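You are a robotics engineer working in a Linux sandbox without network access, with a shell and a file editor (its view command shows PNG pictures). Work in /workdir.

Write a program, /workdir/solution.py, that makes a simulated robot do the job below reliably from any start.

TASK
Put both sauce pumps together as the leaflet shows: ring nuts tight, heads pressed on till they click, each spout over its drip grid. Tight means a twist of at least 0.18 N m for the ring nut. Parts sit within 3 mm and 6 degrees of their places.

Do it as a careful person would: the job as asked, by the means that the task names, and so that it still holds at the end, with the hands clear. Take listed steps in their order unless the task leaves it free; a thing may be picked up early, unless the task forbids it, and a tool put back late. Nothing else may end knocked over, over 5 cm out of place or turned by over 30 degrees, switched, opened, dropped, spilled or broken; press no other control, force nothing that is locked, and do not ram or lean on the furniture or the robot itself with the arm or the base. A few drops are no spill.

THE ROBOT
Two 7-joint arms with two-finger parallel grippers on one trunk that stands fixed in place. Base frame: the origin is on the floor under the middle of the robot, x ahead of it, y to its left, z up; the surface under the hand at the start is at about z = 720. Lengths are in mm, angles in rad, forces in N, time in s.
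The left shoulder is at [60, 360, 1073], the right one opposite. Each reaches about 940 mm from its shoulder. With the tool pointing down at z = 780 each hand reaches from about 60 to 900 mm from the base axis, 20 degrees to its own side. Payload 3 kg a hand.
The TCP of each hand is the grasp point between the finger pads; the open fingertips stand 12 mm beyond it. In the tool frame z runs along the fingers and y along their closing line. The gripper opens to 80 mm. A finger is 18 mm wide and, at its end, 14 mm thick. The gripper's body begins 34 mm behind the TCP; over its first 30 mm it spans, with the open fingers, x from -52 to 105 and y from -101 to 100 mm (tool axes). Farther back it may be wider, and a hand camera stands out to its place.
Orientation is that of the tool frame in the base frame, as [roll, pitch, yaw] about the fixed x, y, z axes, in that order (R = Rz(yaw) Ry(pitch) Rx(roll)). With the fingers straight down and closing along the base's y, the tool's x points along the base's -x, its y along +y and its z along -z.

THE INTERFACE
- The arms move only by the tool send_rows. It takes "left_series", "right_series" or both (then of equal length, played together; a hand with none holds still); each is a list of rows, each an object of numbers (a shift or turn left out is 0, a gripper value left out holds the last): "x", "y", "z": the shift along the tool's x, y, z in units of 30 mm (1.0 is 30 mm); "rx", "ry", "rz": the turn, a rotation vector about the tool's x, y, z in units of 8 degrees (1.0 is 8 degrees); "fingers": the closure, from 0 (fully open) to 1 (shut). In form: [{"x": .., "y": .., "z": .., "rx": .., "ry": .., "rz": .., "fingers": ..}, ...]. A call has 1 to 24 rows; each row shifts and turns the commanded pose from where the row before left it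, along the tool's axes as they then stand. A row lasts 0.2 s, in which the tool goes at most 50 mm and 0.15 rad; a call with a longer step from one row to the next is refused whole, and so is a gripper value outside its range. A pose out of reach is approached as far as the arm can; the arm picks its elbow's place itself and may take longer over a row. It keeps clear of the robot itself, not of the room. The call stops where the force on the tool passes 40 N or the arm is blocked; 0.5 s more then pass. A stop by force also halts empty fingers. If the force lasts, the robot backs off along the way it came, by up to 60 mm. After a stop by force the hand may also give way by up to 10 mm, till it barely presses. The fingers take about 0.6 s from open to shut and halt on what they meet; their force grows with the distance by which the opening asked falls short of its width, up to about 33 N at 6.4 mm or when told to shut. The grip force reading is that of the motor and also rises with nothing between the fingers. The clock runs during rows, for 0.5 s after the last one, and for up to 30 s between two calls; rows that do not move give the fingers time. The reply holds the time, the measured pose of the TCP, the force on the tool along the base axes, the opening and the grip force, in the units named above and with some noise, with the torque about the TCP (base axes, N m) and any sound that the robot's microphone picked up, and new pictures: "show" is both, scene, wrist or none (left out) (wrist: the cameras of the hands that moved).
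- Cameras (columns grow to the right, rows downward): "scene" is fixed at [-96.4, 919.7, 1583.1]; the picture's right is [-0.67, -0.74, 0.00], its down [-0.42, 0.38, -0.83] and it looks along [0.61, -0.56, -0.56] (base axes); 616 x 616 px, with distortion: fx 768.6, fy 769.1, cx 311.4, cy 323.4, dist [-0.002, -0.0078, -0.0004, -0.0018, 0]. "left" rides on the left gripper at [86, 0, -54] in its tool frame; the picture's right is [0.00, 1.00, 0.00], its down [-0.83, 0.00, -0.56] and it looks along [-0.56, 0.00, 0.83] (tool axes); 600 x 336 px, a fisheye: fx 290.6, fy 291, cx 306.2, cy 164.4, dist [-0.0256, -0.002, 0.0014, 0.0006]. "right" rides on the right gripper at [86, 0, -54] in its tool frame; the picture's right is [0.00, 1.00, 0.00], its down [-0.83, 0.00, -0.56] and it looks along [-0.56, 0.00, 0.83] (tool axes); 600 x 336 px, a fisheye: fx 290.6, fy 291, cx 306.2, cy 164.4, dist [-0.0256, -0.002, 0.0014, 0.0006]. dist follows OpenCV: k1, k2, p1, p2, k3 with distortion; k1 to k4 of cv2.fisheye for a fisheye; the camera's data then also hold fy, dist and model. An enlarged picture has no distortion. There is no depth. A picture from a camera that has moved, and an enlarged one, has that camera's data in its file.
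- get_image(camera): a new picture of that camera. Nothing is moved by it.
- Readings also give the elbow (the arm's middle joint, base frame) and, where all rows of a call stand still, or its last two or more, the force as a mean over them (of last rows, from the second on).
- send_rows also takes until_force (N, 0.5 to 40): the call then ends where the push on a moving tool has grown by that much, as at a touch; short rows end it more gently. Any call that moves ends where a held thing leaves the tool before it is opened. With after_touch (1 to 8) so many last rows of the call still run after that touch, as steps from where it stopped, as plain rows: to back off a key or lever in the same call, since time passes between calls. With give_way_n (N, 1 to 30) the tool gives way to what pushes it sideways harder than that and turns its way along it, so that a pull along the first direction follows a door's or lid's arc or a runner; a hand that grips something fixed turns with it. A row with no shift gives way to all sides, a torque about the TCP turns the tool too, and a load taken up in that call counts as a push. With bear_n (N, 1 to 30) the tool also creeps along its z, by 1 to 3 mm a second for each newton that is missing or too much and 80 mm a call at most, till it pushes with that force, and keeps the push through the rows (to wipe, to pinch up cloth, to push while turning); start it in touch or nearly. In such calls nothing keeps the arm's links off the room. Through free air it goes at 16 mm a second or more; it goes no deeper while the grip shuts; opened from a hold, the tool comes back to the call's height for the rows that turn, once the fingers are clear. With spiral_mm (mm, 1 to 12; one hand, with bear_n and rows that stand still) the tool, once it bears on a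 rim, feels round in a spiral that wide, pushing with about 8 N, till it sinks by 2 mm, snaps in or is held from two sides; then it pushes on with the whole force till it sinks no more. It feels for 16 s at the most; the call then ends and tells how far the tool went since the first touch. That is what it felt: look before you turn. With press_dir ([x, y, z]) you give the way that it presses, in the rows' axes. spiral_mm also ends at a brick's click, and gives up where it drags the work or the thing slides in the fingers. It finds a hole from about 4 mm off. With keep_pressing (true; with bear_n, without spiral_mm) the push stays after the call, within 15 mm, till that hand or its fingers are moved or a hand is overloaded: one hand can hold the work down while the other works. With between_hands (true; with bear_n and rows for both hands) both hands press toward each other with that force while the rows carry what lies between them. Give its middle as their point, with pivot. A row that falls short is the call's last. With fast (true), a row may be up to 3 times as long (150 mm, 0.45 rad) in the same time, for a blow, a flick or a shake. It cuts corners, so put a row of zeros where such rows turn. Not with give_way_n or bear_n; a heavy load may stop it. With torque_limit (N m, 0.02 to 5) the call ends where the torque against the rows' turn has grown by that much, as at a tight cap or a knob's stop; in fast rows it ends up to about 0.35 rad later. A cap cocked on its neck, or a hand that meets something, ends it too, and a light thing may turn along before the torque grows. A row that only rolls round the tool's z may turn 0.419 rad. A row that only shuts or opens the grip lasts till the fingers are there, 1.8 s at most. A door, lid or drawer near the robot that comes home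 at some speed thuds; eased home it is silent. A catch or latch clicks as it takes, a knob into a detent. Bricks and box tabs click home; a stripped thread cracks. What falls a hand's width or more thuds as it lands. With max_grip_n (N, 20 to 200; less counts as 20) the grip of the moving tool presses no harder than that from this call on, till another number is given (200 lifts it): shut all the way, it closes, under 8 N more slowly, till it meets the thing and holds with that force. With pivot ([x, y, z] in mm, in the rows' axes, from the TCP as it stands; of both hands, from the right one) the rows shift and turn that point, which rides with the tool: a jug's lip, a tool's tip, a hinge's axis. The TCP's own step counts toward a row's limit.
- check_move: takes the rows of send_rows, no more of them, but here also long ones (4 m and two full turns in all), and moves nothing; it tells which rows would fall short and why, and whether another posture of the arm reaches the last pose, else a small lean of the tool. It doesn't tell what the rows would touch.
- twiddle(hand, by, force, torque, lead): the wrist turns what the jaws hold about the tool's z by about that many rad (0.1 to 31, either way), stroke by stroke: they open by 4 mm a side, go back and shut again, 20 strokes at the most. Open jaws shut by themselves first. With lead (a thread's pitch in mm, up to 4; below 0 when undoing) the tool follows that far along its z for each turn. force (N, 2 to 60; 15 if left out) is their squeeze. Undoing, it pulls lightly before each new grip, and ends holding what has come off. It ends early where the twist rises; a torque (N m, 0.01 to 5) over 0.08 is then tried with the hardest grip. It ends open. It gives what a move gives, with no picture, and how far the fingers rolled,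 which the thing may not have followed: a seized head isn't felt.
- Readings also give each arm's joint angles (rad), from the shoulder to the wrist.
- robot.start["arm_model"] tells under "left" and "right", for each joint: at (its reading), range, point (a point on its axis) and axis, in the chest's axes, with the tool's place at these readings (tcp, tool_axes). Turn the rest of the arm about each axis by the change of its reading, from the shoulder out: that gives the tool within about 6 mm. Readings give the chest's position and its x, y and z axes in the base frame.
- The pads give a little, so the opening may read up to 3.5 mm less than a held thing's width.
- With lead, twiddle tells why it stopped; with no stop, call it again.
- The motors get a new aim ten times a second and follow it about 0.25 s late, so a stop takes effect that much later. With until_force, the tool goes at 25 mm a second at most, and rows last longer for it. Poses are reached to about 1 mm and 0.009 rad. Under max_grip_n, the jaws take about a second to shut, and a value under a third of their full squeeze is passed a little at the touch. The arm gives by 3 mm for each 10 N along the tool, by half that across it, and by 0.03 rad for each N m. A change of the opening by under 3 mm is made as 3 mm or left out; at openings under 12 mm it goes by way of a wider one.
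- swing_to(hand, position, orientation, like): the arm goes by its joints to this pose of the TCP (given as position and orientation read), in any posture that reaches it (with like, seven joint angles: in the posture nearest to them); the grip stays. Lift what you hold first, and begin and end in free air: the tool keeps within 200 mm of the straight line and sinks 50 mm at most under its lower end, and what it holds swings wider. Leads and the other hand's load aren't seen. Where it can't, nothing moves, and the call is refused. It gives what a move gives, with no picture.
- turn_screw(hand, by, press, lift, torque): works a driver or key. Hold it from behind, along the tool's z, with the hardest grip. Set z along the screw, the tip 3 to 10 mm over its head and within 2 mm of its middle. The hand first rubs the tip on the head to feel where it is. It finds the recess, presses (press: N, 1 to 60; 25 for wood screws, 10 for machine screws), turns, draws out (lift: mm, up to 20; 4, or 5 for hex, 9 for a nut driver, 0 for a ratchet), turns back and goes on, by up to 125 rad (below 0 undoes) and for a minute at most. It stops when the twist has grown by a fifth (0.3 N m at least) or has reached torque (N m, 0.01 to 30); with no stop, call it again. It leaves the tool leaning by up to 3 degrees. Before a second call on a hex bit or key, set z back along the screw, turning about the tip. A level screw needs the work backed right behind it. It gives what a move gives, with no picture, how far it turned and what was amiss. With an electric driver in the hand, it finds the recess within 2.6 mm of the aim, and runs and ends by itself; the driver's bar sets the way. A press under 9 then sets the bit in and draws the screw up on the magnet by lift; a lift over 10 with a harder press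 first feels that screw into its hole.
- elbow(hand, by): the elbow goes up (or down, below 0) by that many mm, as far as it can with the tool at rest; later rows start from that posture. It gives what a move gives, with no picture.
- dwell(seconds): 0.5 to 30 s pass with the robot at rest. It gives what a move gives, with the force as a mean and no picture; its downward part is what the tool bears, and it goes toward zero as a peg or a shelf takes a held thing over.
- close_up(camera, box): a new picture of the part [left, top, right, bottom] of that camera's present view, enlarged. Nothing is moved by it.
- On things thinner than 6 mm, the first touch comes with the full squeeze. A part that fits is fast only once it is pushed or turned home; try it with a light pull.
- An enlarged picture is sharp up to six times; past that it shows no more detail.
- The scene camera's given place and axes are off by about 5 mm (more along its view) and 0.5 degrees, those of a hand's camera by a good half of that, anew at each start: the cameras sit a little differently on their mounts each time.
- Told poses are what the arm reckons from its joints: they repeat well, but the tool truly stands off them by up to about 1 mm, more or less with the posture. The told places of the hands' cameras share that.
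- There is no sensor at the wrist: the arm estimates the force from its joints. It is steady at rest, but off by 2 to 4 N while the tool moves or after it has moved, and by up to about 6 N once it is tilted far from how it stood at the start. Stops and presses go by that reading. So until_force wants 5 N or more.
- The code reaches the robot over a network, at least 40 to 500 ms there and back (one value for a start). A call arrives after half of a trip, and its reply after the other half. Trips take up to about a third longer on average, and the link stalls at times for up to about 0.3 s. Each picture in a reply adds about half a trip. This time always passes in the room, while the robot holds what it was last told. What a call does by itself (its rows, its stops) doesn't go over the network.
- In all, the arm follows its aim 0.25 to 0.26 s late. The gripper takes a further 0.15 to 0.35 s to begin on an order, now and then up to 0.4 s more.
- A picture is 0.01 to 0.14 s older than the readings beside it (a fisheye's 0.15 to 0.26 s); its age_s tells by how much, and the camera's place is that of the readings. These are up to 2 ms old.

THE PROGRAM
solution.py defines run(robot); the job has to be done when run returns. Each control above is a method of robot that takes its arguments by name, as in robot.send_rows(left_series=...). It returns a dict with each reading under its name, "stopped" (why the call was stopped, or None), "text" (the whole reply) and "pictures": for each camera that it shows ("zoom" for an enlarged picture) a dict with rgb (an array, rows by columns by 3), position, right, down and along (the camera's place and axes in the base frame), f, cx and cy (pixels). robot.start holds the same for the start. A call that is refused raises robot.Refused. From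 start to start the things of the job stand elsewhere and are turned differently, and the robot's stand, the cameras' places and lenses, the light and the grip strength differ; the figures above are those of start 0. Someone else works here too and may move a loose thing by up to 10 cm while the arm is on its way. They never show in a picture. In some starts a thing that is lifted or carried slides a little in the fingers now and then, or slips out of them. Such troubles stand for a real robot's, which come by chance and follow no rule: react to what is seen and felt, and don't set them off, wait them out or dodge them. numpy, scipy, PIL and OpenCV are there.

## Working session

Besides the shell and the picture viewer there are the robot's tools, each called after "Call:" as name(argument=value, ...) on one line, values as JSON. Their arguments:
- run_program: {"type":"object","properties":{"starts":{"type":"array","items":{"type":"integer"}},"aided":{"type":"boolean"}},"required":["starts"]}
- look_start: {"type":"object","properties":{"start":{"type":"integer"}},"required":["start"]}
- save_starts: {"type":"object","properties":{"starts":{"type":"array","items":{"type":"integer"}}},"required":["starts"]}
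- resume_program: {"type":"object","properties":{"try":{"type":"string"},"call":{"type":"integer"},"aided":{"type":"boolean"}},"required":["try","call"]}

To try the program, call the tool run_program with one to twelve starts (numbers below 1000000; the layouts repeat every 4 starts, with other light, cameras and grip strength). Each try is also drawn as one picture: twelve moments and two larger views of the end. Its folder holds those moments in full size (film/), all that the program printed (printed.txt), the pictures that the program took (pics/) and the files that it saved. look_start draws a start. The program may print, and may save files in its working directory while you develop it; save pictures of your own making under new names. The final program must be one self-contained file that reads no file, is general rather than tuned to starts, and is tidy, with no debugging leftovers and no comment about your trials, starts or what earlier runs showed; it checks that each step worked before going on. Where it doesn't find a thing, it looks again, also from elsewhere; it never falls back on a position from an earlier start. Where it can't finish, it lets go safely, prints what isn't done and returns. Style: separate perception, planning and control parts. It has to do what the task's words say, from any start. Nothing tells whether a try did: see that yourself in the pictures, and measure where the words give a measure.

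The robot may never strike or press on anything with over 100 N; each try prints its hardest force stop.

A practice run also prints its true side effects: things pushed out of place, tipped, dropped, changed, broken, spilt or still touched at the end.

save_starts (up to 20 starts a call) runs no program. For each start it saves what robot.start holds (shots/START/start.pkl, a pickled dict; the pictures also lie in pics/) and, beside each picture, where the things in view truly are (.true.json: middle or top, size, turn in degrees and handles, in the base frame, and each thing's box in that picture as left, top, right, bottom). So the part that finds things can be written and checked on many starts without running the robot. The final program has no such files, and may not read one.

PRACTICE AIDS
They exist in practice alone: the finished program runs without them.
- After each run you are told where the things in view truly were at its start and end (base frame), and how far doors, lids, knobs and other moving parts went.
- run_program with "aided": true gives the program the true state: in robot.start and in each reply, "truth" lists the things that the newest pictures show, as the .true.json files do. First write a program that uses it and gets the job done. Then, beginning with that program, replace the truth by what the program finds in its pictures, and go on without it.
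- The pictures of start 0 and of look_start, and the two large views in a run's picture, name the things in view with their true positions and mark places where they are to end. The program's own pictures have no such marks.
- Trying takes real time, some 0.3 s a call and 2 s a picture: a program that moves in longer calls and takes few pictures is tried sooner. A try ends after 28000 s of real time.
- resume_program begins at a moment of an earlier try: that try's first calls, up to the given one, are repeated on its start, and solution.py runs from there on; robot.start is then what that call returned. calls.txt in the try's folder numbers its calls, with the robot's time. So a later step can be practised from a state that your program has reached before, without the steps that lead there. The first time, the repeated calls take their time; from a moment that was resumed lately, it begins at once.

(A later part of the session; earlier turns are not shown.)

```bash
cd /workdir && cat src/e_planning.py
```

```text
# ======================================================================================
# PLANNING: reach, clearance, grasps, viewpoints and places to hand a part over
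# ======================================================================================

FINGER_PLAY = 5.0
YAW_STEP = 10
TRANSFER_COST = 4.0
FITTING_CARE = 1.5
SWING_SAG = 65.0


def tool_rotation(yaw, tilt):
    """Fingers down; a positive tilt points them along the yaw and lowers the camera."""
    return about("z", yaw) @ about("y", -tilt) @ np.diag([-1.0, 1.0, -1.0])


def placed(points, positions, rotations):
    """The points of a body at each of many poses."""
    return np.matmul(points.astype(np.float32), rotations.astype(np.float32).transpose(0, 2, 1)) + positions[:, None]


class Arm:
    """Where an arm reaches and in which posture, from the robot's model of it."""

    def __init__(self, start, side):
        model = start["arm_model"][side]
        joints = np.array(model["point"], float)
        hand, spindle = model["tcp"] - joints[5], np.array(model["axis"][6])
        self.sign = 1 if side == "left" else -1
        self.shoulder = start["chest position"] + joints[1] @ np.array(start["chest axes"])
        self.upper, self.fore = np.linalg.norm(joints[3] - joints[1]), np.linalg.norm(joints[5] - joints[3])
        self.length, self.offset = abs(hand @ spindle), np.linalg.norm(np.cross(hand, spindle))
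        self.twist_range = np.degrees(model["range"][6])

    def wrist(self, positions, rotations):
        """The wrist's place from the shoulder, and the last joint's angle (degrees)."""
        axis, back = rotations[..., 2], -rotations[..., 0]
        flange = positions - self.length * axis - self.shoulder
        outward = unit(flange - (flange * axis).sum(-1, keepdims=True) * axis)
        twist = self.sign * np.degrees(np.arctan2((np.cross(back, outward) * axis).sum(-1), (back * outward).sum(-1)))
        middle = self.twist_range.mean()
        return flange - self.offset * outward, middle + wrap(twist - middle)

    def slack(self, positions, rotations):
        """How far (mm) the arm is from being stretched straight."""
        return self.upper + self.fore - np.linalg.norm(self.wrist(positions, rotations)[0], axis=-1)

    def strain(self, positions, rotations, rise=0.0):
        """The cost of tool poses, and of rising from them; infinite beyond reach."""
        slack = np.minimum(self.slack(positions, rotations), self.slack(positions + rise * UP, rotations))
        twist = self.wrist(positions, rotations)[1]
        spare = np.minimum(twist - self.twist_range[0], self.twist_range[1] - twist)
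        cost = (20 / np.maximum(slack, 1)) ** 2 + (twist / 130) ** 2 + (12 / np.maximum(spare, 1)) ** 2
        return np.where((slack > 4) & (spare > 10), cost, np.inf)

    def within_reach(self, pose):
        """The pose, drawn in towards the shoulder as far as needed."""
        while self.slack(pose.p, pose.R) < 4:
            pose = pose.shifted(2 * unit((self.shoulder - pose.p) * [1, 1, 0]))
        return pose

    def posture(self, pose):
        """Joint angles near those that reach the pose with the elbow up."""
        wrist, twist = self.wrist(pose.p, pose.R)
        span = min(np.linalg.norm(wrist), self.upper + self.fore - 1)
        at_shoulder = math.acos((self.upper ** 2 + span ** 2 - self.fore ** 2) / (2 * self.upper * span))
        at_elbow = math.acos((self.upper ** 2 + self.fore ** 2 - span ** 2) / (2 * self.upper * self.fore))
        lean = math.acos(wrist[2] / np.linalg.norm(wrist)) - at_shoulder - 0.255
        bend = math.pi - at_elbow + 0.467
        tilt = math.asin(pose.axis @ unit(wrist * [1, 1, 0]))
        return [-self.sign * math.atan2(wrist[1], wrist[0]), lean, 0.0, bend, 0.0, math.pi - lean - bend + tilt,
                math.radians(twist)]


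class Relief:
    """Distances from whatever stands on the bench, each thing taken as solid from its top down."""

    LAYER, LAYERS, FAR = 2.0, 120, 60

    def __init__(self, scene, *without):
        self.base, self.heights, self.top = scene.height, scene.ground.copy(), scene.height + CLUTTER_HEIGHT
        for body in scene.bodies(*without):
            points = body.pose.apply(body.shape.skin(1.4))
            np.maximum.at(self.heights, map_cells(points), points[:, 2] - self.base)
            self.top = max(self.top, points[:, 2].max())

    def distances(self):
        """Layer by layer, the distances sideways and in any direction."""
        beside, around = [], []
        for layer in range(self.LAYERS):
            free = (self.heights <= layer * self.LAYER).astype(np.uint8)
            gaps = (cv2.distanceTransform(free, cv2.DIST_L2, 3) - 0.5) * MAP_CELL
            beside.append(np.clip(gaps, 0, self.FAR if layer else 0).astype(np.uint8))
            around.append(np.minimum(beside[-1], around[-1] + int(self.LAYER)) if layer else beside[-1])
        return np.array(beside), np.array(around)

    def clearance(self, points, sideways=False):
        """The smallest distance of each row of points."""
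        layers = np.clip((points[..., 2] - self.base) / self.LAYER + 0.45, 0, self.LAYERS - 1).astype(np.int32)
        return self.distances[0 if sideways else 1][(layers, *map_cells(points))].min(-1).astype(float)

    def crowding(self, positions, rotations, opening):
        """The cost of hand poses for their nearness to things; infinite if they would touch."""
        fingers = self.clearance(placed(finger_shape(round(opening)).skin(6.0), positions, rotations), sideways=True)
        palm = self.clearance(placed(PALM.skin(11.0), positions, rotations))
        cost = (5 / np.maximum(fingers, 0.1)) ** 2 + (10 / np.maximum(palm, 0.1)) ** 2
        return np.where((fingers >= 2) & (palm >= 4), cost, np.inf)

    def reserve(self, points):
        """Marks the mat under and round the points as taken."""
        taken = np.zeros(MAP_SIZE, bool)
        taken[map_cells(points)] = True
        self.heights[ndimage.binary_dilation(taken, iterations=6) & (self.heights <= 0)] = 0.5


class Grasps:
    """The ways to hold a kind of part, as tool poses in its frame, in rows of one yaw each."""

    def __init__(self, kind):
        self.kind, flat = kind, len(kind.widths) > 1
        self.yaw_step = 90 if flat else YAW_STEP
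        yaws, offsets = np.arange(0, 360, self.yaw_step), (0, -5, 5, -10, 10) if flat else (0, -4, 4, -7, 7)
        ways = [(yaw, tilt, offset) for yaw in yaws for tilt in range(-50, 51, 5) for offset in offsets]
        self.rows, self.tilts = len(yaws), np.array([tilt for _, tilt, _ in ways])
        self.widths = np.array([kind.widths[yaw // 90 % len(kind.widths)] for yaw, _, _ in ways])
        self.rotations = np.array([tool_rotation(yaw, tilt) for yaw, tilt, _ in ways])
        self.positions = np.array([about("z", yaw)[:, 0] * offset for yaw, _, offset in ways])
        lean = np.radians(np.abs(self.tilts))
        self.positions[:, 2] = kind.floor + FINGERTIP * np.cos(lean) + kind.ledge * np.sin(lean)
        self.costs = (self.tilts / 30) ** 2 + np.array([(offset / max(offsets)) ** 2 for _, _, offset in ways])
        shortfall = np.array([-offset * np.sign(tilt) for _, tilt, offset in ways])
        self.costs[(shortfall < 0) | (shortfall > 4 + np.abs(self.tilts) * (0.4 if flat else 0.1))] = np.inf
        for width in kind.widths:
            hand = np.vstack([finger_shape(round(width + 2 * FINGER_PLAY)).skin(8.0), PALM.skin(20.0)])
            hand = hand[np.linalg.norm(hand, axis=1) < 130]
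            which = np.flatnonzero(np.isfinite(self.costs) & (self.widths == width))
            touching = kind.shape.distance(placed(hand, self.positions[which], self.rotations[which])).min(1) < 1.5
            self.costs[which[touching]] = np.inf

    @staticmethod
    @functools.lru_cache(maxsize=None)
    def of(kind):
        return Grasps(kind)

    def pose(self, index):
        return Pose(self.positions[index], self.rotations[index])

    def site_costs(self, arm, pose, relief, wanted=True):
        """The cost of each grasp with the part at this pose."""
        positions, rotations = pose.apply(self.positions), pose.R @ self.rotations
        costs = np.where(np.isfinite(self.costs) & wanted, arm.strain(positions, rotations, rise=90), np.inf)
        for width in self.kind.widths:
            which = np.flatnonzero(np.isfinite(costs) & (self.widths == width))
            costs[which] += relief.crowding(positions[which], rotations[which], width + 2 * FINGER_PLAY)
        return costs

    def turns(self):
        """By how many rows the part can be turned and look the same."""
        return range(0, self.rows, max(self.kind.period // self.yaw_step, 1))

    def best_turn(self, costs):
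        """For each grasp, the least of the costs over the turns that leave the part looking the same."""
        rolled = np.array([np.roll(costs.reshape(self.rows, -1), -turn, 0).ravel() for turn in self.turns()])
        return rolled.min(0), np.array(self.turns())[rolled.argmin(0)] * self.yaw_step


Transfer = namedtuple("Transfer", "cost hand part grasp width goal")


def plan_transfer(hand, part, source_costs, goal, relief, care=1.0):
    """The best way for a hand to take a part to a goal, given what each grasp costs where it starts."""
    grasps = Grasps.of(part.kind)
    goal_costs = grasps.site_costs(hand.arm, goal, relief, np.isfinite(grasps.best_turn(source_costs)[0]))
    goal_costs, turns = grasps.best_turn(goal_costs)
    costs = source_costs + care * goal_costs + grasps.costs
    best = int(costs.argmin())
    return Transfer(costs[best], hand, part, grasps.pose(best), grasps.widths[best], goal @ Pose(R=about("z", turns[best])))


def cheapest(transfers):
    return min(transfers, key=lambda transfer: transfer.cost)


def route_cost(route):
    return sum(transfer.cost for transfer in route) + TRANSFER_COST * (len(route) - 1)


def free_spots(kind, relief, count):
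    """Poses on the bare mat with room for a part, spread out; roomy ones between the arms come first."""
    shape, spots, near = kind.shape, [], np.array([BENCH_AREA[0][0], 0, relief.base])
    skin = shape.skin(5.0)
    borne = ndimage.distance_transform_edt(relief.heights == 0) * MAP_CELL > 8 + 0.12 * shape.extent
    flat = ndimage.distance_transform_edt(relief.heights <= 0) * MAP_CELL > 3
    places = map_points(relief.base).reshape(*MAP_SIZE, 3)[::2, ::2][borne[::2, ::2]]
    for yaw in range(0, kind.period, 15) if kind.period else [0]:
        turned = skin @ about("z", yaw).T
        foot = turned[skin[:, 2] < 0.5][::3]
        left = places[flat[map_cells(places[:, None] + foot)].all(1)]
        room = relief.clearance(left[:, None] + turned[::4] + 2 * UP, sideways=True)
        worth = np.minimum(room, 45) - 0.05 * np.linalg.norm(left - near, axis=1)
        spots += [(value, Pose(place, about("z", yaw))) for value, place, gap in zip(worth, left, room) if gap >= 4]
    chosen = []
    for _, spot in sorted(spots, key=lambda pair: -pair[0]):
        if len(chosen) < count and all(spot.distance(other) > 25 for other in chosen):
            chosen.append(spot)
    return chosen


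def plan_route(hands, part, goal, relief):
    """The transfers that take a part to its goal: one, or two with a new grip on the mat between them."""
    grasps = Grasps.of(part.kind)
    sources = {hand: grasps.site_costs(hand.arm, part.pose, relief) for hand in hands}
    route = [cheapest(plan_transfer(hand, part, sources[hand], goal, relief, FITTING_CARE) for hand in hands)]
    arrivals = {hand: FITTING_CARE * grasps.site_costs(hand.arm, goal, relief) for hand in hands}
    finisher = min(hands, key=lambda hand: arrivals[hand].min())
    least = min((costs + grasps.costs).min() for costs in sources.values()) + (arrivals[finisher] + grasps.costs).min()
    if least + TRANSFER_COST + 1 < route_cost(route) and not part.kind.stand:
        for spot in free_spots(part.kind, relief, 12):
            first = cheapest(plan_transfer(hand, part, sources[hand], spot, relief) for hand in hands)
            if first.cost + TRANSFER_COST < route_cost(route):
                second = plan_transfer(finisher, part, arrivals[finisher], spot, relief)
                route = min(route, [first, second], key=route_cost)
    return route


def plan_aside(hands, scene, neighbour, route):
    """A transfer that sets a part down out of the way of a route."""
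    grasps, relief = Grasps.of(neighbour.kind), Relief(scene, neighbour)
    mover, top = route[0].part, neighbour.pose.apply(neighbour.shape.skin(10.0))[:, 2].max()
    for transfer in route:
        relief.reserve(transfer.goal.apply(mover.shape.skin(5.0)))
        for pose in (mover.pose, transfer.goal):
            hand = (pose @ transfer.grasp).apply(PALM.skin(11.0))
            relief.reserve(hand[hand[:, 2] < top + 15])
    sources = {hand: grasps.site_costs(hand.arm, neighbour.pose, relief) for hand in hands}
    return min((plan_transfer(hand, neighbour, sources[hand], spot, relief)
                for spot in free_spots(neighbour.kind, relief, 6) for hand in hands), key=lambda t: t.cost, default=None)


def plan_move(hands, scene, part, goal, passed=()):
    """The transfers that take a part to its goal, after any that sets a hindering neighbour aside.

    passed are fitted parts that the hand need not avoid. The list is empty if there is no way."""
    route = plan_route(hands, part, goal, Relief(scene, part, *passed))
    if route_cost(route) > 4 * TRANSFER_COST:
        loose = [other for other in scene.parts if other is not part and not other.fitted and not other.kind.stand]
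        loose.sort(key=lambda other: min(other.pose.distance(part.pose), other.pose.distance(goal)))
        for neighbour in loose[:5]:
            freed = plan_route(hands, part, goal, Relief(scene, part, neighbour, *passed))
            if route_cost(freed) + TRANSFER_COST + 1 < route_cost(route):
                aside = plan_aside(hands, scene, neighbour, freed)
                route = min(route, [aside] + freed, key=route_cost) if aside else route
    return route if np.isfinite(route_cost(route)) else []


@functools.lru_cache(maxsize=None)
def looking_poses():
    """Tool poses about a point that have it in the camera's picture, with the directions and lengths of their sight."""
    positions, rotations, sights, spans = [], [], [], []
    for yaw, tilt in itertools.product(range(0, 360, YAW_STEP), range(-40, 21, 10)):
        turn = tool_rotation(yaw, tilt)
        for angle, span in itertools.product(np.radians([20, 30, 40]), (150, 190, 240, 300, 380)):
            sight = turn @ [-math.sin(angle), 0, math.cos(angle)]
            positions.append(-span * sight - turn @ LENS)
            rotations.append(turn)
            sights.append(sight)
            spans.append(span)
    return np.array(positions), np.array(rotations), np.array(sights), np.array(spans)


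def plan_look(arm, point, relief, like, slant=30.0, span=190, avoid=(), hang=FINGERTIP):
    """A tool pose near the rotation like that sees a point from about that slant and span, unlike the sights to avoid."""
    offsets, rotations, sights, spans = looking_poses()
    positions = point + offsets
    slants = np.degrees(np.arccos(np.minimum(-sights[:, 2], 1)))
    turn = np.degrees(np.arccos(np.clip((np.einsum("nij,ij->n", rotations, like) - 1) / 2, -1, 1)))
    costs = arm.strain(positions, rotations) + (np.log(spans / span) / 0.4) ** 2 + turn / 30
    costs += ((slants - slant) / (3 + slant / 2)) ** 2
    for sight in avoid:
        costs += 25 * np.exp((sights @ sight - 1) / 0.08)
    costs[positions[:, 2] - hang < relief.base + TALLEST_PART + 10] = np.inf
    best = np.argsort(costs)[:400]
    hand = np.vstack([finger_shape(round(FULL_OPENING)).skin(10.0), PALM.skin(20.0)])
    room = relief.clearance(placed(hand, positions[best], rotations[best]) - (hang - FINGERTIP) * UP)
    rays = point - sights[best, None] * np.arange(30, 150, 4)[:, None]
    costs = costs[best] + np.where(room < 20, np.inf, 0) + 10 * (relief.clearance(rays) < 2)
    index = best[costs.argmin()]
    return Pose(positions[index], rotations[index]) if np.isfinite(costs.min()) else None


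def plan_way(arm, relief, start, end, points):
    """The two poses between which a hand that fills the points has to swing on its way; none if it can go straight."""
    poses = [start.towards(end, share) for share in np.linspace(0, 1, 12)]
    cloud = np.array([pose.apply(points) for pose in poses])
    if start.distance(end) < 200 and start.angle(end) < 50:
        room = relief.clearance(cloud)
        if room.min() >= min(15, max(min(room[0], room[-1]) - 1, 4)):
            return []
    height = relief.top + SWING_SAG + max(pose.p[2] - held[:, 2].min() for pose, held in zip(poses, cloud))
    return [arm.within_reach(pose.raised(max(height - pose.p[2], 0))) for pose in (start, end)]
```

```bash
cd /workdir && cat src/f_control.py src/g_bench.py
```

```text
# ======================================================================================
# CONTROL 1: one hand
# ======================================================================================

ROWS_PER_CALL, SHIFT_UNIT, TURN_UNIT = 24, 30.0, math.radians(8)
TOUCH_FORCE = 7.0


class Setback(Exception):
    """Something has not gone as planned, and the step has to be taken up anew."""


def row_between(start, end):
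    step = start.inverse() @ end
    values = np.r_[step.p / SHIFT_UNIT, rotation_vector(step.R) / TURN_UNIT]
    return dict(zip(("x", "y", "z", "rx", "ry", "rz"), values.tolist()))


class Hand:
    """An arm with its gripper, its camera and the part that it holds (load, at hold in the tool's frame).

    pose is where the tool is read to be, aim where it is reckoned to have been sent."""

    def __init__(self, robot, side):
        self.robot, self.side, self.arm = robot, side, Arm(robot.start, side)
        self.mount, self.load, self.hold, self.parked = Pose(), None, None, False
        self.read(robot.start)
        self.aim = self.pose
        picture = robot.start["pictures"][side]
        self.lens = self.pose.inverse() @ camera_pose(picture)
        self.focal, self.centre = picture["f"], np.array([picture["cx"], picture["cy"]])
        self.frame = np.array(np.shape(picture["rgb"])[1::-1])

    def read(self, reply):
        position, orientation, self.opening, force, moment = (
            reply[f"{self.side}_{name}"] for name in ("position", "orientation", "grip_width", "contact_force", "moment"))
        self.pose = Pose(position, Rotation.from_euler("xyz", orientation).as_matrix())
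        self.force, self.moment, self.report = np.array(force), np.array(moment), reply["text"]
        if self.load:
            self.load.pose = self.pose @ self.hold

    def send(self, rows, **options):
        """Plays the rows and returns why they were stopped, if they were."""
        reply = self.robot.send_rows(**{self.side + "_series": rows}, **options)
        self.read(reply)
        return reply["stopped"]

    def follow(self, poses, **options):
        """Takes the tool through the poses, a row for each."""
        for first in range(0, len(poses), ROWS_PER_CALL):
            leg = [self.aim] + poses[first:first + ROWS_PER_CALL]
            stopped = self.send([row_between(start, end) for start, end in zip(leg, leg[1:])], **options)
            drifted = stopped or options or self.pose.distance(leg[-1]) > 3
            self.aim = self.pose if drifted else leg[-1].towards(self.pose, 0.35)
            if stopped:
                return stopped
        return None

    def glide(self, goal, step=30.0, **options):
        """Goes straight to a pose, by that many millimetres a row."""
        count = math.ceil(max(self.aim.distance(goal) / step, self.aim.angle(goal) / 6.5, 1))
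        return self.follow([self.aim.towards(goal, (row + 1) / count) for row in range(count)], **options)

    def move(self, goal):
        """Goes straight to a pose through free air."""
        if self.glide(goal):
            raise Setback(f"the {self.side} hand met something on its way")

    def trim(self, goal, tolerance=0.6):
        """Goes to a pose and corrects what the arm's friction leaves over."""
        for _ in range(3):
            if self.pose.distance(goal) > tolerance or self.pose.angle(goal) > 0.6 * tolerance:
                self.move(goal)

    def feel(self, goal, step=2.0, force=TOUCH_FORCE):
        """Creeps towards a pose and returns whether it touched something."""
        return bool(self.glide(goal, step, until_force=force))

    def press(self, force, rows=1, **options):
        """Bears straight down with that force."""
        self.send([{}] * rows, bear_n=force, press_dir=(-self.pose.R[2]).tolist(), **options)
        self.aim = self.pose

    def swing(self, goal):
        """Goes by the joints to a pose, in the arm's best posture."""
        reply = self.robot.swing_to(hand=self.side, position=goal.p.tolist(), like=self.arm.posture(goal),
                                    orientation=Rotation.from_matrix(goal.R).as_euler("xyz").tolist())
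        self.read(reply)
        self.aim, self.parked = self.pose if reply["stopped"] else goal, False
        if reply["stopped"]:
            raise Setback(f"the {self.side} hand met something on its way")

    def settle(self):
        for _ in range(4):
            before = self.pose
            self.send([{}])
            if self.pose.distance(before) < 0.25:
                return

    def open(self, opening=FULL_OPENING):
        self.load = None
        if abs(self.opening - min(opening, FULL_OPENING)) > 1.5:
            self.send([{"fingers": max(1 - opening / FULL_OPENING, 0.0)}])

    def shut(self):
        self.send([{"fingers": 1.0}])

    def carry(self, part):
        """Takes note of where the part lies in the hand."""
        self.load, self.hold = part, self.pose.inverse() @ part.pose

    def holding(self, pose):
        """The tool's pose that has the load at this pose."""
        return pose @ self.hold.inverse()

    def outline(self):
        """Points on the hand and its load, in the tool's frame."""
        points = [finger_shape(round(self.opening)).skin(10.0), PALM.skin(20.0)]
        return np.vstack(points + ([self.hold.apply(self.load.shape.skin(8.0))] if self.load else []))

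    def photograph(self, points=None):
        """An enlarged view of the points, or of the whole middle of the camera's picture."""
        self.settle()
        middle, half = self.frame / 2, self.frame[1] / 2
        if points is not None:
            local = (self.pose @ self.mount @ self.lens).local(points)
            angles = np.arctan2(np.linalg.norm(local[:, :2], axis=1), local[:, 2])
            pixels = np.clip(self.centre + self.focal * angles[:, None] * unit(local[:, :2]), 0, self.frame)
            half = min(max(np.ptp(pixels, axis=0).max() / 2 + 8, self.frame[0] / 12), half)
            middle = np.clip((pixels.min(0) + pixels.max(0)) / 2, half, self.frame - half)
        reply = self.robot.close_up(camera=self.side, box=[int(edge) for edge in (*(middle - half), *(middle + half))])
        return View(reply["pictures"]["zoom"], self.pose, self.opening, self.mount)


# ======================================================================================
# CONTROL 2: looking at, taking and bringing things
# ======================================================================================

REST_PLACE = np.array([430.0, 450.0, 1060.0])
SURVEY = {"right": [((740, -100, 730), 400, 0, -10), ((770, 90, 750), 400, 30, 12), ((740, -60, 730), 400, -25, 5)],
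          "left": [((730, 30, 740), 400, -20, 0), ((780, 190, 770), 350, 35, 18), ((760, 190, 750), 380, 0, -14),
                   ((780, 220, 770), 350, -45, 8), ((750, 470, 730), 400, 0, -10), ((750, 470, 730), 400, 28, 8)]}


def outline_of(body, low=-np.inf, high=np.inf):
    """Points of the room on the body, between two heights of its own."""
    skin = body.shape.skin(5.0)
    return body.pose.apply(skin[(skin[:, 2] >= low) & (skin[:, 2] <= high)])


class Bench:
    """Both hands at work on the scene."""

    def __init__(self, robot):
        self.hands, self.scene = [Hand(robot, "right"), Hand(robot, "left")], Scene()

    def travel(self, hand, goal):
        """Takes a hand to a pose, over whatever stands between, with the other hand out of the way."""
        for other in self.hands:
            if other is not hand and not other.parked:
                self.go(other, Pose(REST_PLACE * [1, other.arm.sign, 1], tool_rotation(0, 0)))
                other.parked = True
        self.go(hand, goal)

    def go(self, hand, goal):
        if self.scene.ground is None:
            return hand.swing(goal)
        way = plan_way(hand.arm, Relief(self.scene, hand.load), hand.pose, goal, hand.outline())
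        if way:
            if hand.pose.distance(way[0]) > 3:
                hand.move(way[0])
            hand.swing(way[1])
        if hand.pose.distance(goal) > 3 or not way:
            hand.move(goal)
        hand.parked = False

    def survey(self):
        """Looks the bench over with both cameras and returns the views."""
        views = []
        for hand in self.hands:
            own = []
            for point, span, yaw, tilt in SURVEY[hand.side]:
                turn = tool_rotation(yaw, tilt)
                self.travel(hand, Pose(point - turn @ (LENS + span * hand.lens.axis), turn))
                own.append(hand.photograph())
            align_on_fingers(own, hand.opening)
            views += own
        self.scene.discover(views, [(hand.mount, Pose(hand.mount.p)) for hand in self.hands])
        return views

    def look_at(self, hand, point, like=None, **wishes):
        """Brings a hand to where its camera sees the point."""
        pose = plan_look(hand.arm, point, Relief(self.scene, hand.load), hand.pose.R if like is None else like, **wishes)
        if pose is None:
            raise Setback(f"the {hand.side} camera has no way to look at a part")
        self.travel(hand, pose)

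    def confirm(self, part, view, reach):
        """Corrects a standing part's pose from a view, if it is within reach of where it is thought to be."""
        before = part.pose
        score = settle_on_edges(part, [view], self.scene.bodies(), reach)
        note("confirm", part, view, self.scene.bodies(), before, score)  #dev
        if score < part.kind.sure - 0.1:
            part.pose = before
            raise Setback(f"the {part.kind.name} is not where it was")

    def find_again(self, part):
        """Looks round for a part that has gone from its place."""
        self.scene.parts.remove(part)
        hand = min(self.hands, key=lambda hand: hand.arm.strain(part.pose.p + 200 * UP, tool_rotation(0, 0)) + 9 * hand.parked)
        places = places_within(part.pose.p[:2] - 130, part.pose.p[:2] + 130, self.scene.height + part.kind.stand)
        views = []
        for _ in range(4):
            self.look_at(hand, part.pose.p, span=340, avoid=[unit(part.pose.p - view.camera.p) for view in views])
            views.append(hand.photograph())
            for score, found in sightings(part.kind, views, self.scene.bodies(), places):
                note("refind", found, views[-1], self.scene.bodies(), part.pose, score)  #dev
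                if score > part.kind.sure and not any(overlap(found, other) for other in self.scene.bodies()):
                    part.pose = found.pose
                    self.scene.parts.append(part)
                    return
        raise Setback(f"the {part.kind.name} is nowhere to be seen")

    def take(self, transfer):
        """Picks a part up."""
        hand, part = transfer.hand, transfer.part
        self.look_at(hand, part.middle, (part.pose @ transfer.grasp).R, span=240)
        self.confirm(part, hand.photograph(), 5)
        hand.open(transfer.width + 2 * FINGER_PLAY)
        rise = outline_of(part)[:, 2].max() - part.pose.p[2] - part.kind.floor + 20
        self.travel(hand, (part.pose @ transfer.grasp).raised(rise))
        self.confirm(part, hand.photograph(outline_of(part)), 3)
        grasp = part.pose @ transfer.grasp
        hand.trim(grasp.raised(rise - 10), 1.0)
        if hand.feel(grasp, 4.0):
            raise Setback(f"the fingers met something beside the {part.kind.name}")
        hand.trim(grasp, 0.8)
        hand.shut()
        note("grip", part.kind.name, hand.opening, transfer.width)  #dev
        if abs(hand.opening - transfer.width + 1) > 3.5:
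            raise Setback(f"the fingers did not close on the {part.kind.name}")
        hand.carry(part)
        hand.hold = hand.hold.shifted([0, -hand.hold.p[1], 0])
        hand.move(hand.pose.raised(30))

    def check_load(self, hand, view, reach):
        """Corrects where the load lies in the hand."""
        part = hand.load
        before = part.pose
        if view.exposure(part, self.scene.bodies()) < 0.3:
            return None
        score = find_in_hand(part, view, self.scene.bodies(), reach)
        note("in hand", part, view, self.scene.bodies(), before, score)  #dev
        hand.carry(part)
        return score

    def let_go(self, hand, width):
        """Opens the fingers a little and draws them away upwards."""
        part = hand.load
        hand.open(width + 2 * FINGER_PLAY)
        hand.move(hand.pose.raised(outline_of(part)[:, 2].max() - part.pose.p[2] - part.kind.floor + 25))

    def set_down(self, transfer):
        """Stands the load on the mat."""
        hand, part = transfer.hand, transfer.part
        self.travel(hand, hand.holding(transfer.goal.raised(25)))
        self.check_load(hand, hand.photograph(outline_of(part)), 4)
        hand.trim(hand.holding(transfer.goal.raised(6)), 0.7)
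        hand.feel(hand.holding(transfer.goal.raised(-4)), 1.0)
        self.let_go(hand, transfer.width)
        part.pose = transfer.goal
        self.confirm(part, hand.photograph(outline_of(part)), 5)

    def fetch(self, part, goal, passed=()):
        """Takes the part up in a way that suits the goal, and returns that transfer."""
        for _ in range(5):
            route = plan_move(self.hands, self.scene, part, goal, passed)
            if not route:
                break
            note("route", route)  #dev
            try:
                self.take(route[0])
            except Setback as setback:
                note("setback", setback)  #dev
                route[0].hand.open(route[0].width + 2 * FINGER_PLAY)
                route[0].hand.move(route[0].hand.pose.raised(60))
                self.find_again(route[0].part)
                continue
            if len(route) == 1:
                return route[0]
            self.set_down(route[0])
        raise Setback(f"there is no way to bring the {part.kind.name} to its place")
```

```bash
cd /workdir && cat src/h_job.py dev/tail.py dev/build.py dev/env.py dev/s.sh dev/m.py; for f in x3 x4 x5 x6; do echo "#### $f"; cat dev/$f.py; done
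```

```text
# ======================================================================================
# THE JOB
# ======================================================================================


class Job:
    def __init__(self, robot):
        self.bench = Bench(robot)
        self.scene = self.bench.scene
        self.pumps, self.done = {1: {}, -1: {}}, 0

    def loose(self, kind, side):
        return max((part for part in self.scene.parts if part.kind is kind and not part.fitted),
                   key=lambda part: side * self.scene.station.pose.local(part.pose.p)[1])

    def see_station(self, view):
        station = self.scene.station
        probe = Part(STATION, station.pose)
        refine(probe, [view], self.scene.parts, stiffness((1.5, 1.5, 0.5), (0.02, 0.02, 0.4)), reaches=(2, 1.2, 0.8, 0.5, 0.35))
        score = match(probe, [view], self.scene.parts)
        note("station", probe, view, self.scene.parts, station.pose, score)  #dev
        self.scene.move_station(probe.pose)

    def see_guide(self, guide, view):
        if guide.kind is STATION:
            return self.see_station(view)
        before = guide.pose
        lean = 3 if guide.kind in PLUNGERS.values() else 0.02
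        search(guide, [view], self.scene.bodies(), lattice(4, 4, 0, step=0.8), 0.8)
        refine(guide, [view], self.scene.bodies(), stiffness((3, 3, 0.7), (lean, lean, 2 if guide.kind.period else 0.02)),
               reaches=(0.8, 0.5, 0.35, 0.3))
        note("guide", guide, view, self.scene.bodies(), before, match(guide, [view], self.scene.bodies()))  #dev

    def bring(self, kind, side, guide, offset, entry, passed=()):
        """Fetches a part and holds it just over its way in, which is entry above its place at offset from the guide."""
        part = self.loose(kind, side)
        transfer = self.bench.fetch(part, guide.pose @ offset, passed)
        hand, offset = transfer.hand, guide.pose.inverse() @ transfer.goal

        def over(height):
            goal = guide.pose @ offset
            if guide.kind in PLUNGERS.values():
                goal = goal.turned(swing(guide.pose.axis, UP), guide.pose.apply([0, 0, 78]))
            return hand.holding(goal.raised(height))

        self.bench.travel(hand, over(entry + 70))
        view = hand.photograph()
        self.bench.check_load(hand, view, 9)
        self.see_guide(guide, view)
        for gap in (25, 6):
            hand.trim(over(entry + gap), 1.2)
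            mouth = (guide.pose @ offset).p[2] + entry - guide.pose.p[2]
            view = hand.photograph(None if guide.kind is STATION else
                                   np.vstack([outline_of(part), outline_of(guide, mouth - 25)]))
            self.bench.check_load(hand, view, 6)
            self.see_guide(guide, view)
        hand.trim(over(entry + 3))
        note("lined up", hand.pose.p - over(entry + 3).p, hand.pose.angle(over(0)))  #dev
        return transfer, over

    def insert(self, hand, over, entry):
        if hand.feel(over(entry - 6), 1.0):
            before = hand.pose
            hand.press(8, spiral_mm=3)
            note("spiral", hand.pose.p - before.p)  #dev
        else:
            hand.feel(over(0), 2.0)

    def finish(self, transfer, side, name):
        hand, part = transfer.hand, transfer.part
        note("release at", self.scene.station.pose.local(part.pose.p), hand.force)  #dev
        self.bench.let_go(hand, transfer.width)
        part.fitted, self.pumps[side][name] = True, part
        return hand, part

    def review(self, hand, part, z):
        part.pose = Pose(np.append(part.pose.p[:2], self.scene.height + z), swing(part.pose.axis, UP) @ part.pose.R)
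        self.bench.look_at(hand, part.pose.apply(part.shape.middle), slant=45)
        view = hand.photograph(outline_of(part))
        before = part.pose
        search(part, [view], self.scene.bodies(), lattice(2, 2, 8, step=1), 1)
        refine(part, [view], self.scene.bodies(), stiffness((2, 2, 5), (1, 1, 3 if part.kind.period else 0.02)))
        note("review", part, view, self.scene.bodies(), before, match(part, [view], self.scene.bodies()))  #dev
        note("rests at", self.scene.station.pose.local(part.pose.p))  #dev

    def grid(self, side):
        transfer, over = self.bring(GRID, side, self.scene.station, Pose((SEAT_X, side * WELL_Y, 11)), 4)
        transfer.hand.feel(over(0), 1.0)
        self.review(*self.finish(transfer, side, "grid"), 8)

    def lid(self, side):
        transfer, over = self.bring(LID, side, self.scene.station, Pose((WELL_X, side * WELL_Y, 85)), 7)
        transfer.hand.feel(over(-4), 1.0)
        self.review(*self.finish(transfer, side, "lid"), 85)

    def barrel(self, side):
        transfer, over = self.bring(BARREL, side, self.pumps[side]["lid"], Pose((0, 0, -49)), 80)
        transfer.hand.feel(over(74), 1.0) or transfer.hand.feel(over(5), 4.0) or transfer.hand.feel(over(-4), 1.0)
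        self.review(*self.finish(transfer, side, "barrel"), 36)

    def ball(self, side):
        transfer, over = self.bring(BALL, side, self.pumps[side]["barrel"], Pose((0, 0, 92)), 0)
        transfer.hand.feel(over(0), 1.0)
        hand, part = self.finish(transfer, side, "ball")
        barrel = self.pumps[side]["barrel"]
        part.pose = barrel.pose.raised(5)
        self.bench.look_at(hand, barrel.pose.apply([0, 0, 80]), slant=0, span=150)
        view = hand.photograph(outline_of(barrel, 80))
        note("bore", barrel, view, self.scene.bodies(), barrel.pose, 0)  #dev

    def spring(self, side):
        transfer, over = self.bring(SPRING, side, self.pumps[side]["barrel"], Pose((0, 0, 63)), 29)
        self.insert(transfer.hand, over, 29)
        hand, part = self.finish(transfer, side, "spring")
        barrel = self.pumps[side]["barrel"]
        part.pose = barrel.pose.raised(15)
        self.bench.look_at(hand, barrel.pose.apply([0, 0, 80]), slant=10, span=150)
        view = hand.photograph(outline_of(barrel, 80))
        note("bore", barrel, view, self.scene.bodies(), barrel.pose, 0)  #dev

    def plunger(self, side):
        transfer, over = self.bring(PLUNGERS[self.tints[side]], side, self.pumps[side]["barrel"], Pose((0, 0, 60)), 32)
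        self.insert(transfer.hand, over, 32)
        self.review(*self.finish(transfer, side, "plunger"), 96)

    def work(self):
        if self.scene.station is None:
            views = self.bench.survey()
            self.tints = {side: self.scene.label_tint(views, side) for side in (1, -1)}
            note("survey", self.scene.missing(), self.scene.height, self.tints)  #dev
        steps = [(step, side) for step in (self.grid, self.lid, self.barrel, self.ball, self.spring, self.plunger) for side in (1, -1)]
        while self.done < len(steps):
            checkpoint(self)  #dev
            step, side = steps[self.done]
            step(side)
            self.done += 1
        checkpoint(self)  #dev


def run(robot):
    job = Job(robot)
    job.work()


# ---------------- development harness ----------------
import os, pickle, time, traceback, copyreg, sys
np.set_printoptions(precision=2, suppress=True, linewidth=200)
DEV = dict(n=0, t=0.0, pic=0, base=0)
_KINDS = {k.name: k for k in [STATION] + [k for k, _ in INVENTORY]}
_LOG = None


def log(*a):
    global _LOG
    _LOG = _LOG or open('log.txt', 'a', buffering=1)
    print(f"[{DEV['n']}|{DEV['t']:.0f}]", *a, file=_LOG)


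def _draw(view, body, others, before):
    im = view.rgb[..., ::-1].copy()
    for pose, col in ((body.pose, (0, 255, 0)),):
        b = Body(body.shape, pose)
        P, T, w = view.edges(b, [o for o in others if o is not body], 7 / view.scale(b.middle))
        for u in view.project(P):
            cv2.circle(im, (int(u[0] * 16), int(u[1] * 16)), 12, col, -1, cv2.LINE_AA, 4)
    return im


def note(what, *a):
    if what == 'route':
        for T in a[0]:
            p, q = T.part.pose @ T.grasp, T.goal @ T.grasp
            log('  route', T.part.kind.name, T.hand.side, 'cost %.1f tilt %.0f yaw %.0f->%.0f' % (T.cost, np.degrees(np.arcsin(-T.grasp.R[2, 0])), wrap(p.yaw + 180), wrap(q.yaw + 180)), 'to', T.goal.p.round())
    elif len(a) >= 5 and isinstance(a[1], View):
        body, view, others, before, score = a[:5]
        DEV['pic'] += 1
        name = f"o{DEV['n']:04d}_{DEV['pic'] % 10}"
        cv2.imwrite(name + '.jpg', _draw(view, body, others, before), [1, 92])
        d = body.pose.p - before.p
        r = np.degrees(rotation_vector(body.pose.R @ before.R.T))
        log(f'* {what} {body.kind.name} {score:.2f} at', body.pose.p.round(1), 'moved', d.round(1), 'turned', r.round(1), 'lean %.1f' % body.pose.lean, name, *a[5:])
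        with open(name + '.pkl', 'wb') as f:
            _Pick(f).dump(dict(body=body, before=before, others=list(others), view=_slim(view)))
    else:
        log('*', what, *a)


def _slim(view):
    c = view.tool @ view.lens
    return dict(picture=dict(jpg=cv2.imencode('.png', view.rgb)[1] if False else None, position=c.p, right=c.R[:, 0], down=c.R[:, 1], along=c.R[:, 2], f=view.focal, cx=view.centre[0], cy=view.centre[1]),
                file=getattr(view, 'file', None), tool=view.tool, opening=view.fingers[0].shape.solids[0].high[1] * -2, mount=view.mount)


_view_init = View.__init__


def _init(self, picture, *a):
    _view_init(self, picture, *a)
    self.file = picture.get('file')


View.__init__ = _init


class _Pick(pickle.Pickler):
    def persistent_id(self, o):
        if isinstance(o, Kind): return ('kind', o.name)
        if isinstance(o, Spy): return ('robot', 0)
        if isinstance(o, Shape):
            for k in _KINDS.values():
                if k.shape is o: return ('shape', k.name)
        if isinstance(o, type) and globals().get(o.__name__) is o and o.__module__ == Pose.__module__: return ('class', o.__name__)
        return None


class _Unpick(pickle.Unpickler):
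    def persistent_load(self, i):
        return {'kind': lambda: _KINDS[i[1]], 'shape': lambda: _KINDS[i[1]].shape, 'robot': lambda: DEV.get('robot'), 'class': lambda: globals()[i[1]]}[i[0]]()


def checkpoint(job, tag=''):
    with open(f"job{DEV['n']:04d}.pkl", 'wb') as f:
        _Pick(f).dump(job)
    log('==== checkpoint', job.done, tag, 'call', DEV['n'], 'real %.0f cpu %.0f' % (time.time() - DEV['t0'], time.process_time()))


class Spy:
    def __init__(self, robot):
        self.r, self.start, self.Refused = robot, robot.start, robot.Refused

    def __getattr__(self, name):
        def call(**k):
            try:
                r = getattr(self.r, name)(**k)
            except self.r.Refused as e:
                log('REFUSED', name, e); raise
            DEV['n'] += 1
            DEV['t'] = r.get('time', DEV['t'])
            for key, pic in (r.get('pictures') or {}).items():
                pic['file'] = os.path.abspath(f"p{DEV['n']:04d}_{key}.jpg")
                cv2.imwrite(pic['file'], np.asarray(pic['rgb'])[..., ::-1], [1, 97])
            h = k.get('hand') or ('left' if 'left_series' in k else 'right' if 'right_series' in k else None)
            if h:
                rows = k.get(h + '_series', [])
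                opts = {a: b for a, b in k.items() if a not in ('hand', 'position', 'orientation', 'like', h + '_series')}
                if rows and 'fingers' in rows[-1]: opts['fingers'] = round(rows[-1]['fingers'], 2)
                extra = ' | '.join(l for l in r['text'].split('\n') if l and not l.startswith(('time', 'left_', 'right_', 'chest')) and 'joints allow' not in l)
                if rows != [{}] or extra or r['stopped']:
                    log(name[:5], h[0], len(rows), opts or '', np.array(r[h + '_position']), 'F', np.array(r[h + '_contact_force']), 'M', np.array(r[h + '_moment']), 'w', r[h + '_grip_width'],
                        'STOP:' + r['stopped'] if r['stopped'] else '', extra, np.array(r[h + '_joint angles']).round(1) if name == 'swing_to' else '')
            return r
        return call


_run = run


def run(robot):
    DEV['t0'] = time.time()
    spy = DEV['robot'] = Spy(robot)
    try:
        if RESUME:
            with open(RESUME, 'rb') as f:
                job = _Unpick(f).load()
            DEV['n'] = int(RESUME[-8:-4])
            exec(RESUME_CODE or 'job.work()', globals(), dict(job=job))
        else:
            _run(spy)
    except Exception:
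        log(traceback.format_exc()); print(traceback.format_exc()[-600:])
    log('END real %.0f cpu %.0f' % (time.time() - DEV['t0'], time.process_time()))
    print('\n' * 1200)
import glob,sys,re
src=''.join(open(f).read() for f in sorted(glob.glob('/workdir/src/[a-y]_*.py')))
a=sys.argv[1:]
if a[:1]==['final']:
    src=''.join(l for l in src.splitlines(True) if not l.rstrip().endswith('#dev'))
else:
    res=None
    if a:
        res=glob.glob(f'/workdir/runs/{a[0]}*/job{int(a[1]):04d}.pkl')[0]
    src+=open('/workdir/dev/tail.py').read()+(open(a[2]).read() if len(a)>2 else '')+f'\nRESUME={res!r}\nRESUME_CODE={"experiment(job)" if len(a)>2 else None!r}\n'
open('/workdir/solution.py','w').write(src); compile(src,'s','exec'); print(len(src.splitlines()),'lines')
import glob,pickle,json,time,sys
for _f in sorted(glob.glob('/workdir/src/[a-y]_*.py')): exec(compile(open(_f).read(),_f,'exec'))
from mont import montage
np.set_printoptions(precision=2,suppress=True,linewidth=170)
def draw(view,bodies,others=(),scale=1,color=(0,255,0)):
    im=cv2.resize(view.rgb[...,::-1].copy(),None,fx=scale,fy=scale,interpolation=cv2.INTER_CUBIC)
    for b in bodies:
        P,T,w=view.edges(b,others,5/view.scale(b.middle))
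        for u in view.project(P):
            u=(u+.5)*scale-.5; cv2.circle(im,(int(u[0]*16),int(u[1]*16)),10,color,-1,cv2.LINE_AA,4)
    return im
def truth(s): return json.load(open(glob.glob(f'/workdir/shots/{s}/pics/*scene*.true.json')[0]))['things']
def survey_views(s):
    mounts={'left':Pose(),'right':Pose()}; V=[]
    for n in (4,8,11,15,18,21,25,28,31):
        d=pickle.load(open(f'/workdir/runs/010_start{s}/v{n:03d}.pkl','rb')); h=d['cam']; st=d['state']
        tp=Pose(st[h+'_position'],Rotation.from_euler('xyz',st[h+'_orientation']).as_matrix())
        s0=pickle.load(open(f'/workdir/shots/{s}/start.pkl','rb')); lens=Pose(s0[h+'_position'],Rotation.from_euler('xyz',s0[h+'_orientation']).as_matrix()).local(s0['pictures'][h]['position'])
        tp=tp.shifted(d['pic']['position']-tp.apply(lens)); V.append(View(d['pic'],tp,80,mounts[h]))
    return V,mounts

KINDS={k.name:k for k in [STATION]+[k for k,_ in INVENTORY]}

def layout(i):
    P,g=pickle.load(open(f'/workdir/dev/lay{i}.pkl','rb')); sc=Scene(); P=[Part(KINDS[n],Pose(p,R)) for n,p,R in P]; sc.station,sc.parts,sc.ground=P[0],P[1:],g; return sc

exec(open('/workdir/dev/tail.py').read().split('def checkpoint')[0].replace('isinstance(o, Spy)','False'))
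def note(*a): pass
def case(run,name):
    d=_Unpick(open(glob.glob(f'/workdir/runs/{run}*/{name}*.pkl')[0],'rb')).load(); v=d['view']; pic=v['picture']; pic['rgb']=cv2.imread(v['file'])[...,::-1].copy()
    d['view']=View(pic,v['tool'],v['opening'],v['mount']); return d
def job_at(run,n): return _Unpick(open(glob.glob(f'/workdir/runs/{run}*/job{n:04d}.pkl')[0],'rb')).load()
#!/bin/bash
# s.sh run from to : condensed log
awk -F'[][|]' -v a=${2:-0} -v b=${3:-99999} '$2+0>=a && $2+0<=b' /workdir/runs/$1*/log.txt | sed -e 's/  */ /g' -e 's/\[ /[/g' -e 's/np.float64//g' -e 's/ moved / d/' -e 's/ turned / r/' | cut -c1-${W:-170}
import sys,glob,cv2,numpy as np,os
# usage: m.py run size cols names...
run=glob.glob(f'/workdir/runs/{sys.argv[1]}*')[0]; size,cols=int(sys.argv[2]),int(sys.argv[3]); ims=[]
for n in sys.argv[4:]:
    if ':' in n: r,n=n.split(':'); run=glob.glob(f'/workdir/runs/{r}*')[0]
    f=sorted(glob.glob(f'{run}/{n}*.jpg')+glob.glob(f'{run}/{n}*.png'))[0]; im=cv2.imread(f); im=cv2.resize(im,(size,size*im.shape[0]//im.shape[1]),interpolation=cv2.INTER_AREA)
    c=np.zeros((size,size,3),np.uint8); c[:im.shape[0]]=im[:size]; cv2.putText(c,os.path.basename(f)[:-4],(4,14),0,.45,(0,255,255),1); ims.append(c)
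while len(ims)%cols: ims.append(ims[0]*0)
cv2.imwrite('/workdir/dev/m.png',np.vstack([np.hstack(ims[i:i+cols]) for i in range(0,len(ims),cols)]))
#### x3

def experiment(job):
    side=1; P=job.pumps[side]; pl=P['plunger']; NUT.floor=15
    transfer,over=job.bring(NUT,side,pl,Pose((0,0,15)),63,[pl]); h=transfer.hand; nut=h.load
    st=job.scene.station.pose
    def rep(t): log('@',t,st.local(nut.pose.p),'F',h.force,'M',h.moment,'yaw %.1f'%wrap(h.pose.yaw+180))
    log('hold',h.hold.p,'stem top',st.local(pl.pose.apply([0,0,78])))
    for z in (50,36,25,18,10):
        t=h.feel(over(z),1.5); rep(f'feel {z} {t}')
        if t: break
    else:
        t=h.feel(over(-6),1.0); rep(f'last {t}')
    h.robot.get_image(camera='scene'); h.photograph(outline_of(nut))
    checkpoint(job)
    axis=nut.pose.p.copy()
    def turn(deg,drop=0,step=5,**k):
        n=math.ceil(abs(deg)/step); a=h.aim
        return h.follow([a.turned(about('z',deg*(i+1)/n),axis).raised(-drop*(i+1)/n) for i in range(n)],**k)
    h.press(5,3); rep('pressed')
    for i in range(4):
        s=turn(-30,0.25,torque_limit=0.4); rep(f'turn {s}')
        if i==1:
            h.send([{'fingers':1-62/80}]); turn(60); h.shut(); rep('regrip')
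    h.photograph(outline_of(nut))
#### x4

def experiment(job):
    h=job.bench.hands[1]; nut=h.load; st=job.scene.station.pose
    def rep(t): log('@',t,'tcp',st.local(h.pose.p),'F',h.force,'M',h.moment,'yaw %.1f'%wrap(h.pose.yaw+180),'w',h.opening)
    axis=nut.pose.p.copy(); home=h.pose; total=0; pitch=3
    def at(a): return home.turned(about('z',a),axis).raised(-total/360*pitch)
    now=0
    def turn(to,step=6,advance=False,**k):
        nonlocal now,total
        n=math.ceil(abs(to-now)/step); P=[]
        for a in np.linspace(now,to,n+1)[1:]:
            if advance: total+=abs(to-now)/n
            P.append(at(a))
        s=h.follow(P,**k); a=wrap(h.pose.yaw-home.yaw)
        if advance: total-=a-to
        now=a; return s
    h.press(5,3); rep('pressed')
    for i in range(16):
        s=turn(-45,advance=True,torque_limit=0.35); rep(f'turn {i} total {total:.0f} {s}')
        if s: break
        h.send([{'fingers':1-62/80}]); turn(45); h.shut(); rep('   regrip')
    h.photograph(outline_of(nut))
    h.send([{}]*3); rep('still')
    checkpoint(job)
    if now<-15:
        h.send([{'fingers':1-62/80}]); turn(20); h.shut(); rep('   regrip')
    for i in range(8):
        s=turn(now-1.5,advance=True); rep(f'step {s}')
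        if abs(h.moment[2])>0.6: break
    h.send([{'fingers':1-62/80}]); rep('open'); h.load=None; h.move(h.pose.raised(70)); h.photograph()
#### x5

def experiment(job):
    h=job.bench.hands[1]; nut=h.load; st=job.scene.station.pose
    def rep(t): log('@',t,'z %.1f'%st.local(h.pose.p)[2],'F',h.force,'M',h.moment,'yaw %.1f'%wrap(h.pose.yaw+180),'w',h.opening,'heard' in h.report)
    axis=nut.pose.p.copy(); home=h.pose.raised(2.5); now=0
    def turn(to,step=6,**k):
        nonlocal now
        n=math.ceil(abs(to-now)/step)
        s=h.follow([home.turned(about('z',a),axis) for a in np.linspace(now,to,n+1)[1:]],**k); now=to; return s
    for j in range(3):
        h.send([{'fingers':1-62/80}]); turn(85); h.shut(); rep('regrip')
        for i in range(14):
            turn(now-6,3); rep('step')
            if 'heard' in h.report: break
        if abs(h.moment[2])>0.5: break
    h.send([{'fingers':1-62/80}]); rep('open'); h.load=None; h.move(h.pose.raised(70)); h.photograph()
#### x6

def experiment(job):
    h=job.bench.hands[1]; nut=h.load; st=job.scene.station.pose; h.load=None; DEV['n']=505
    h.send([{}]); h.aim=h.pose; side=1; P=job.pumps[side]; pl=P['plunger']
    pl.pose=Pose(P['barrel'].pose.p+57*UP); nut.pose=Pose(P['barrel'].pose.p+70.5*UP); nut.fitted=True; P['nut']=nut
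    def rep(t): log('@',t,'part',st.local(part.pose.p),'F',h.force,'M',h.moment,'w',h.opening,'heard' in h.report)
    transfer,over=job.bring(COLLAR,side,pl,Pose((0,0,40)),38,[pl]); part=h.load
    log('stem top',st.local(pl.pose.apply([0,0,78])))
    for z in (32,5,-4):
        t=h.feel(over(z),1.0 if z!=5 else 3); rep(f'feel {z} {t}')
        if t: break
    job.review(*job.finish(transfer,side,'collar'),132.5)
    checkpoint(job)
    transfer,over=job.bring(HEADS['red'],side,pl,Pose((0,0,60),pl.pose.R.T@st.R@about('z',180)),18,[pl]); h=transfer.hand; part=h.load
    log('stem top',st.local(pl.pose.apply([0,0,78])),'hold',h.hold.p)
    t=h.feel(over(-8),1.0); rep(f'feel {t}')
    h.photograph(outline_of(part))
    checkpoint(job)
    for f in (8,14,20,26,30):
        h.press(f,5); rep(f'press {f}')
        if 'heard' in h.report: break
    h.photograph(outline_of(part))
    job.review(*job.finish(transfer,side,'head'),153)
```

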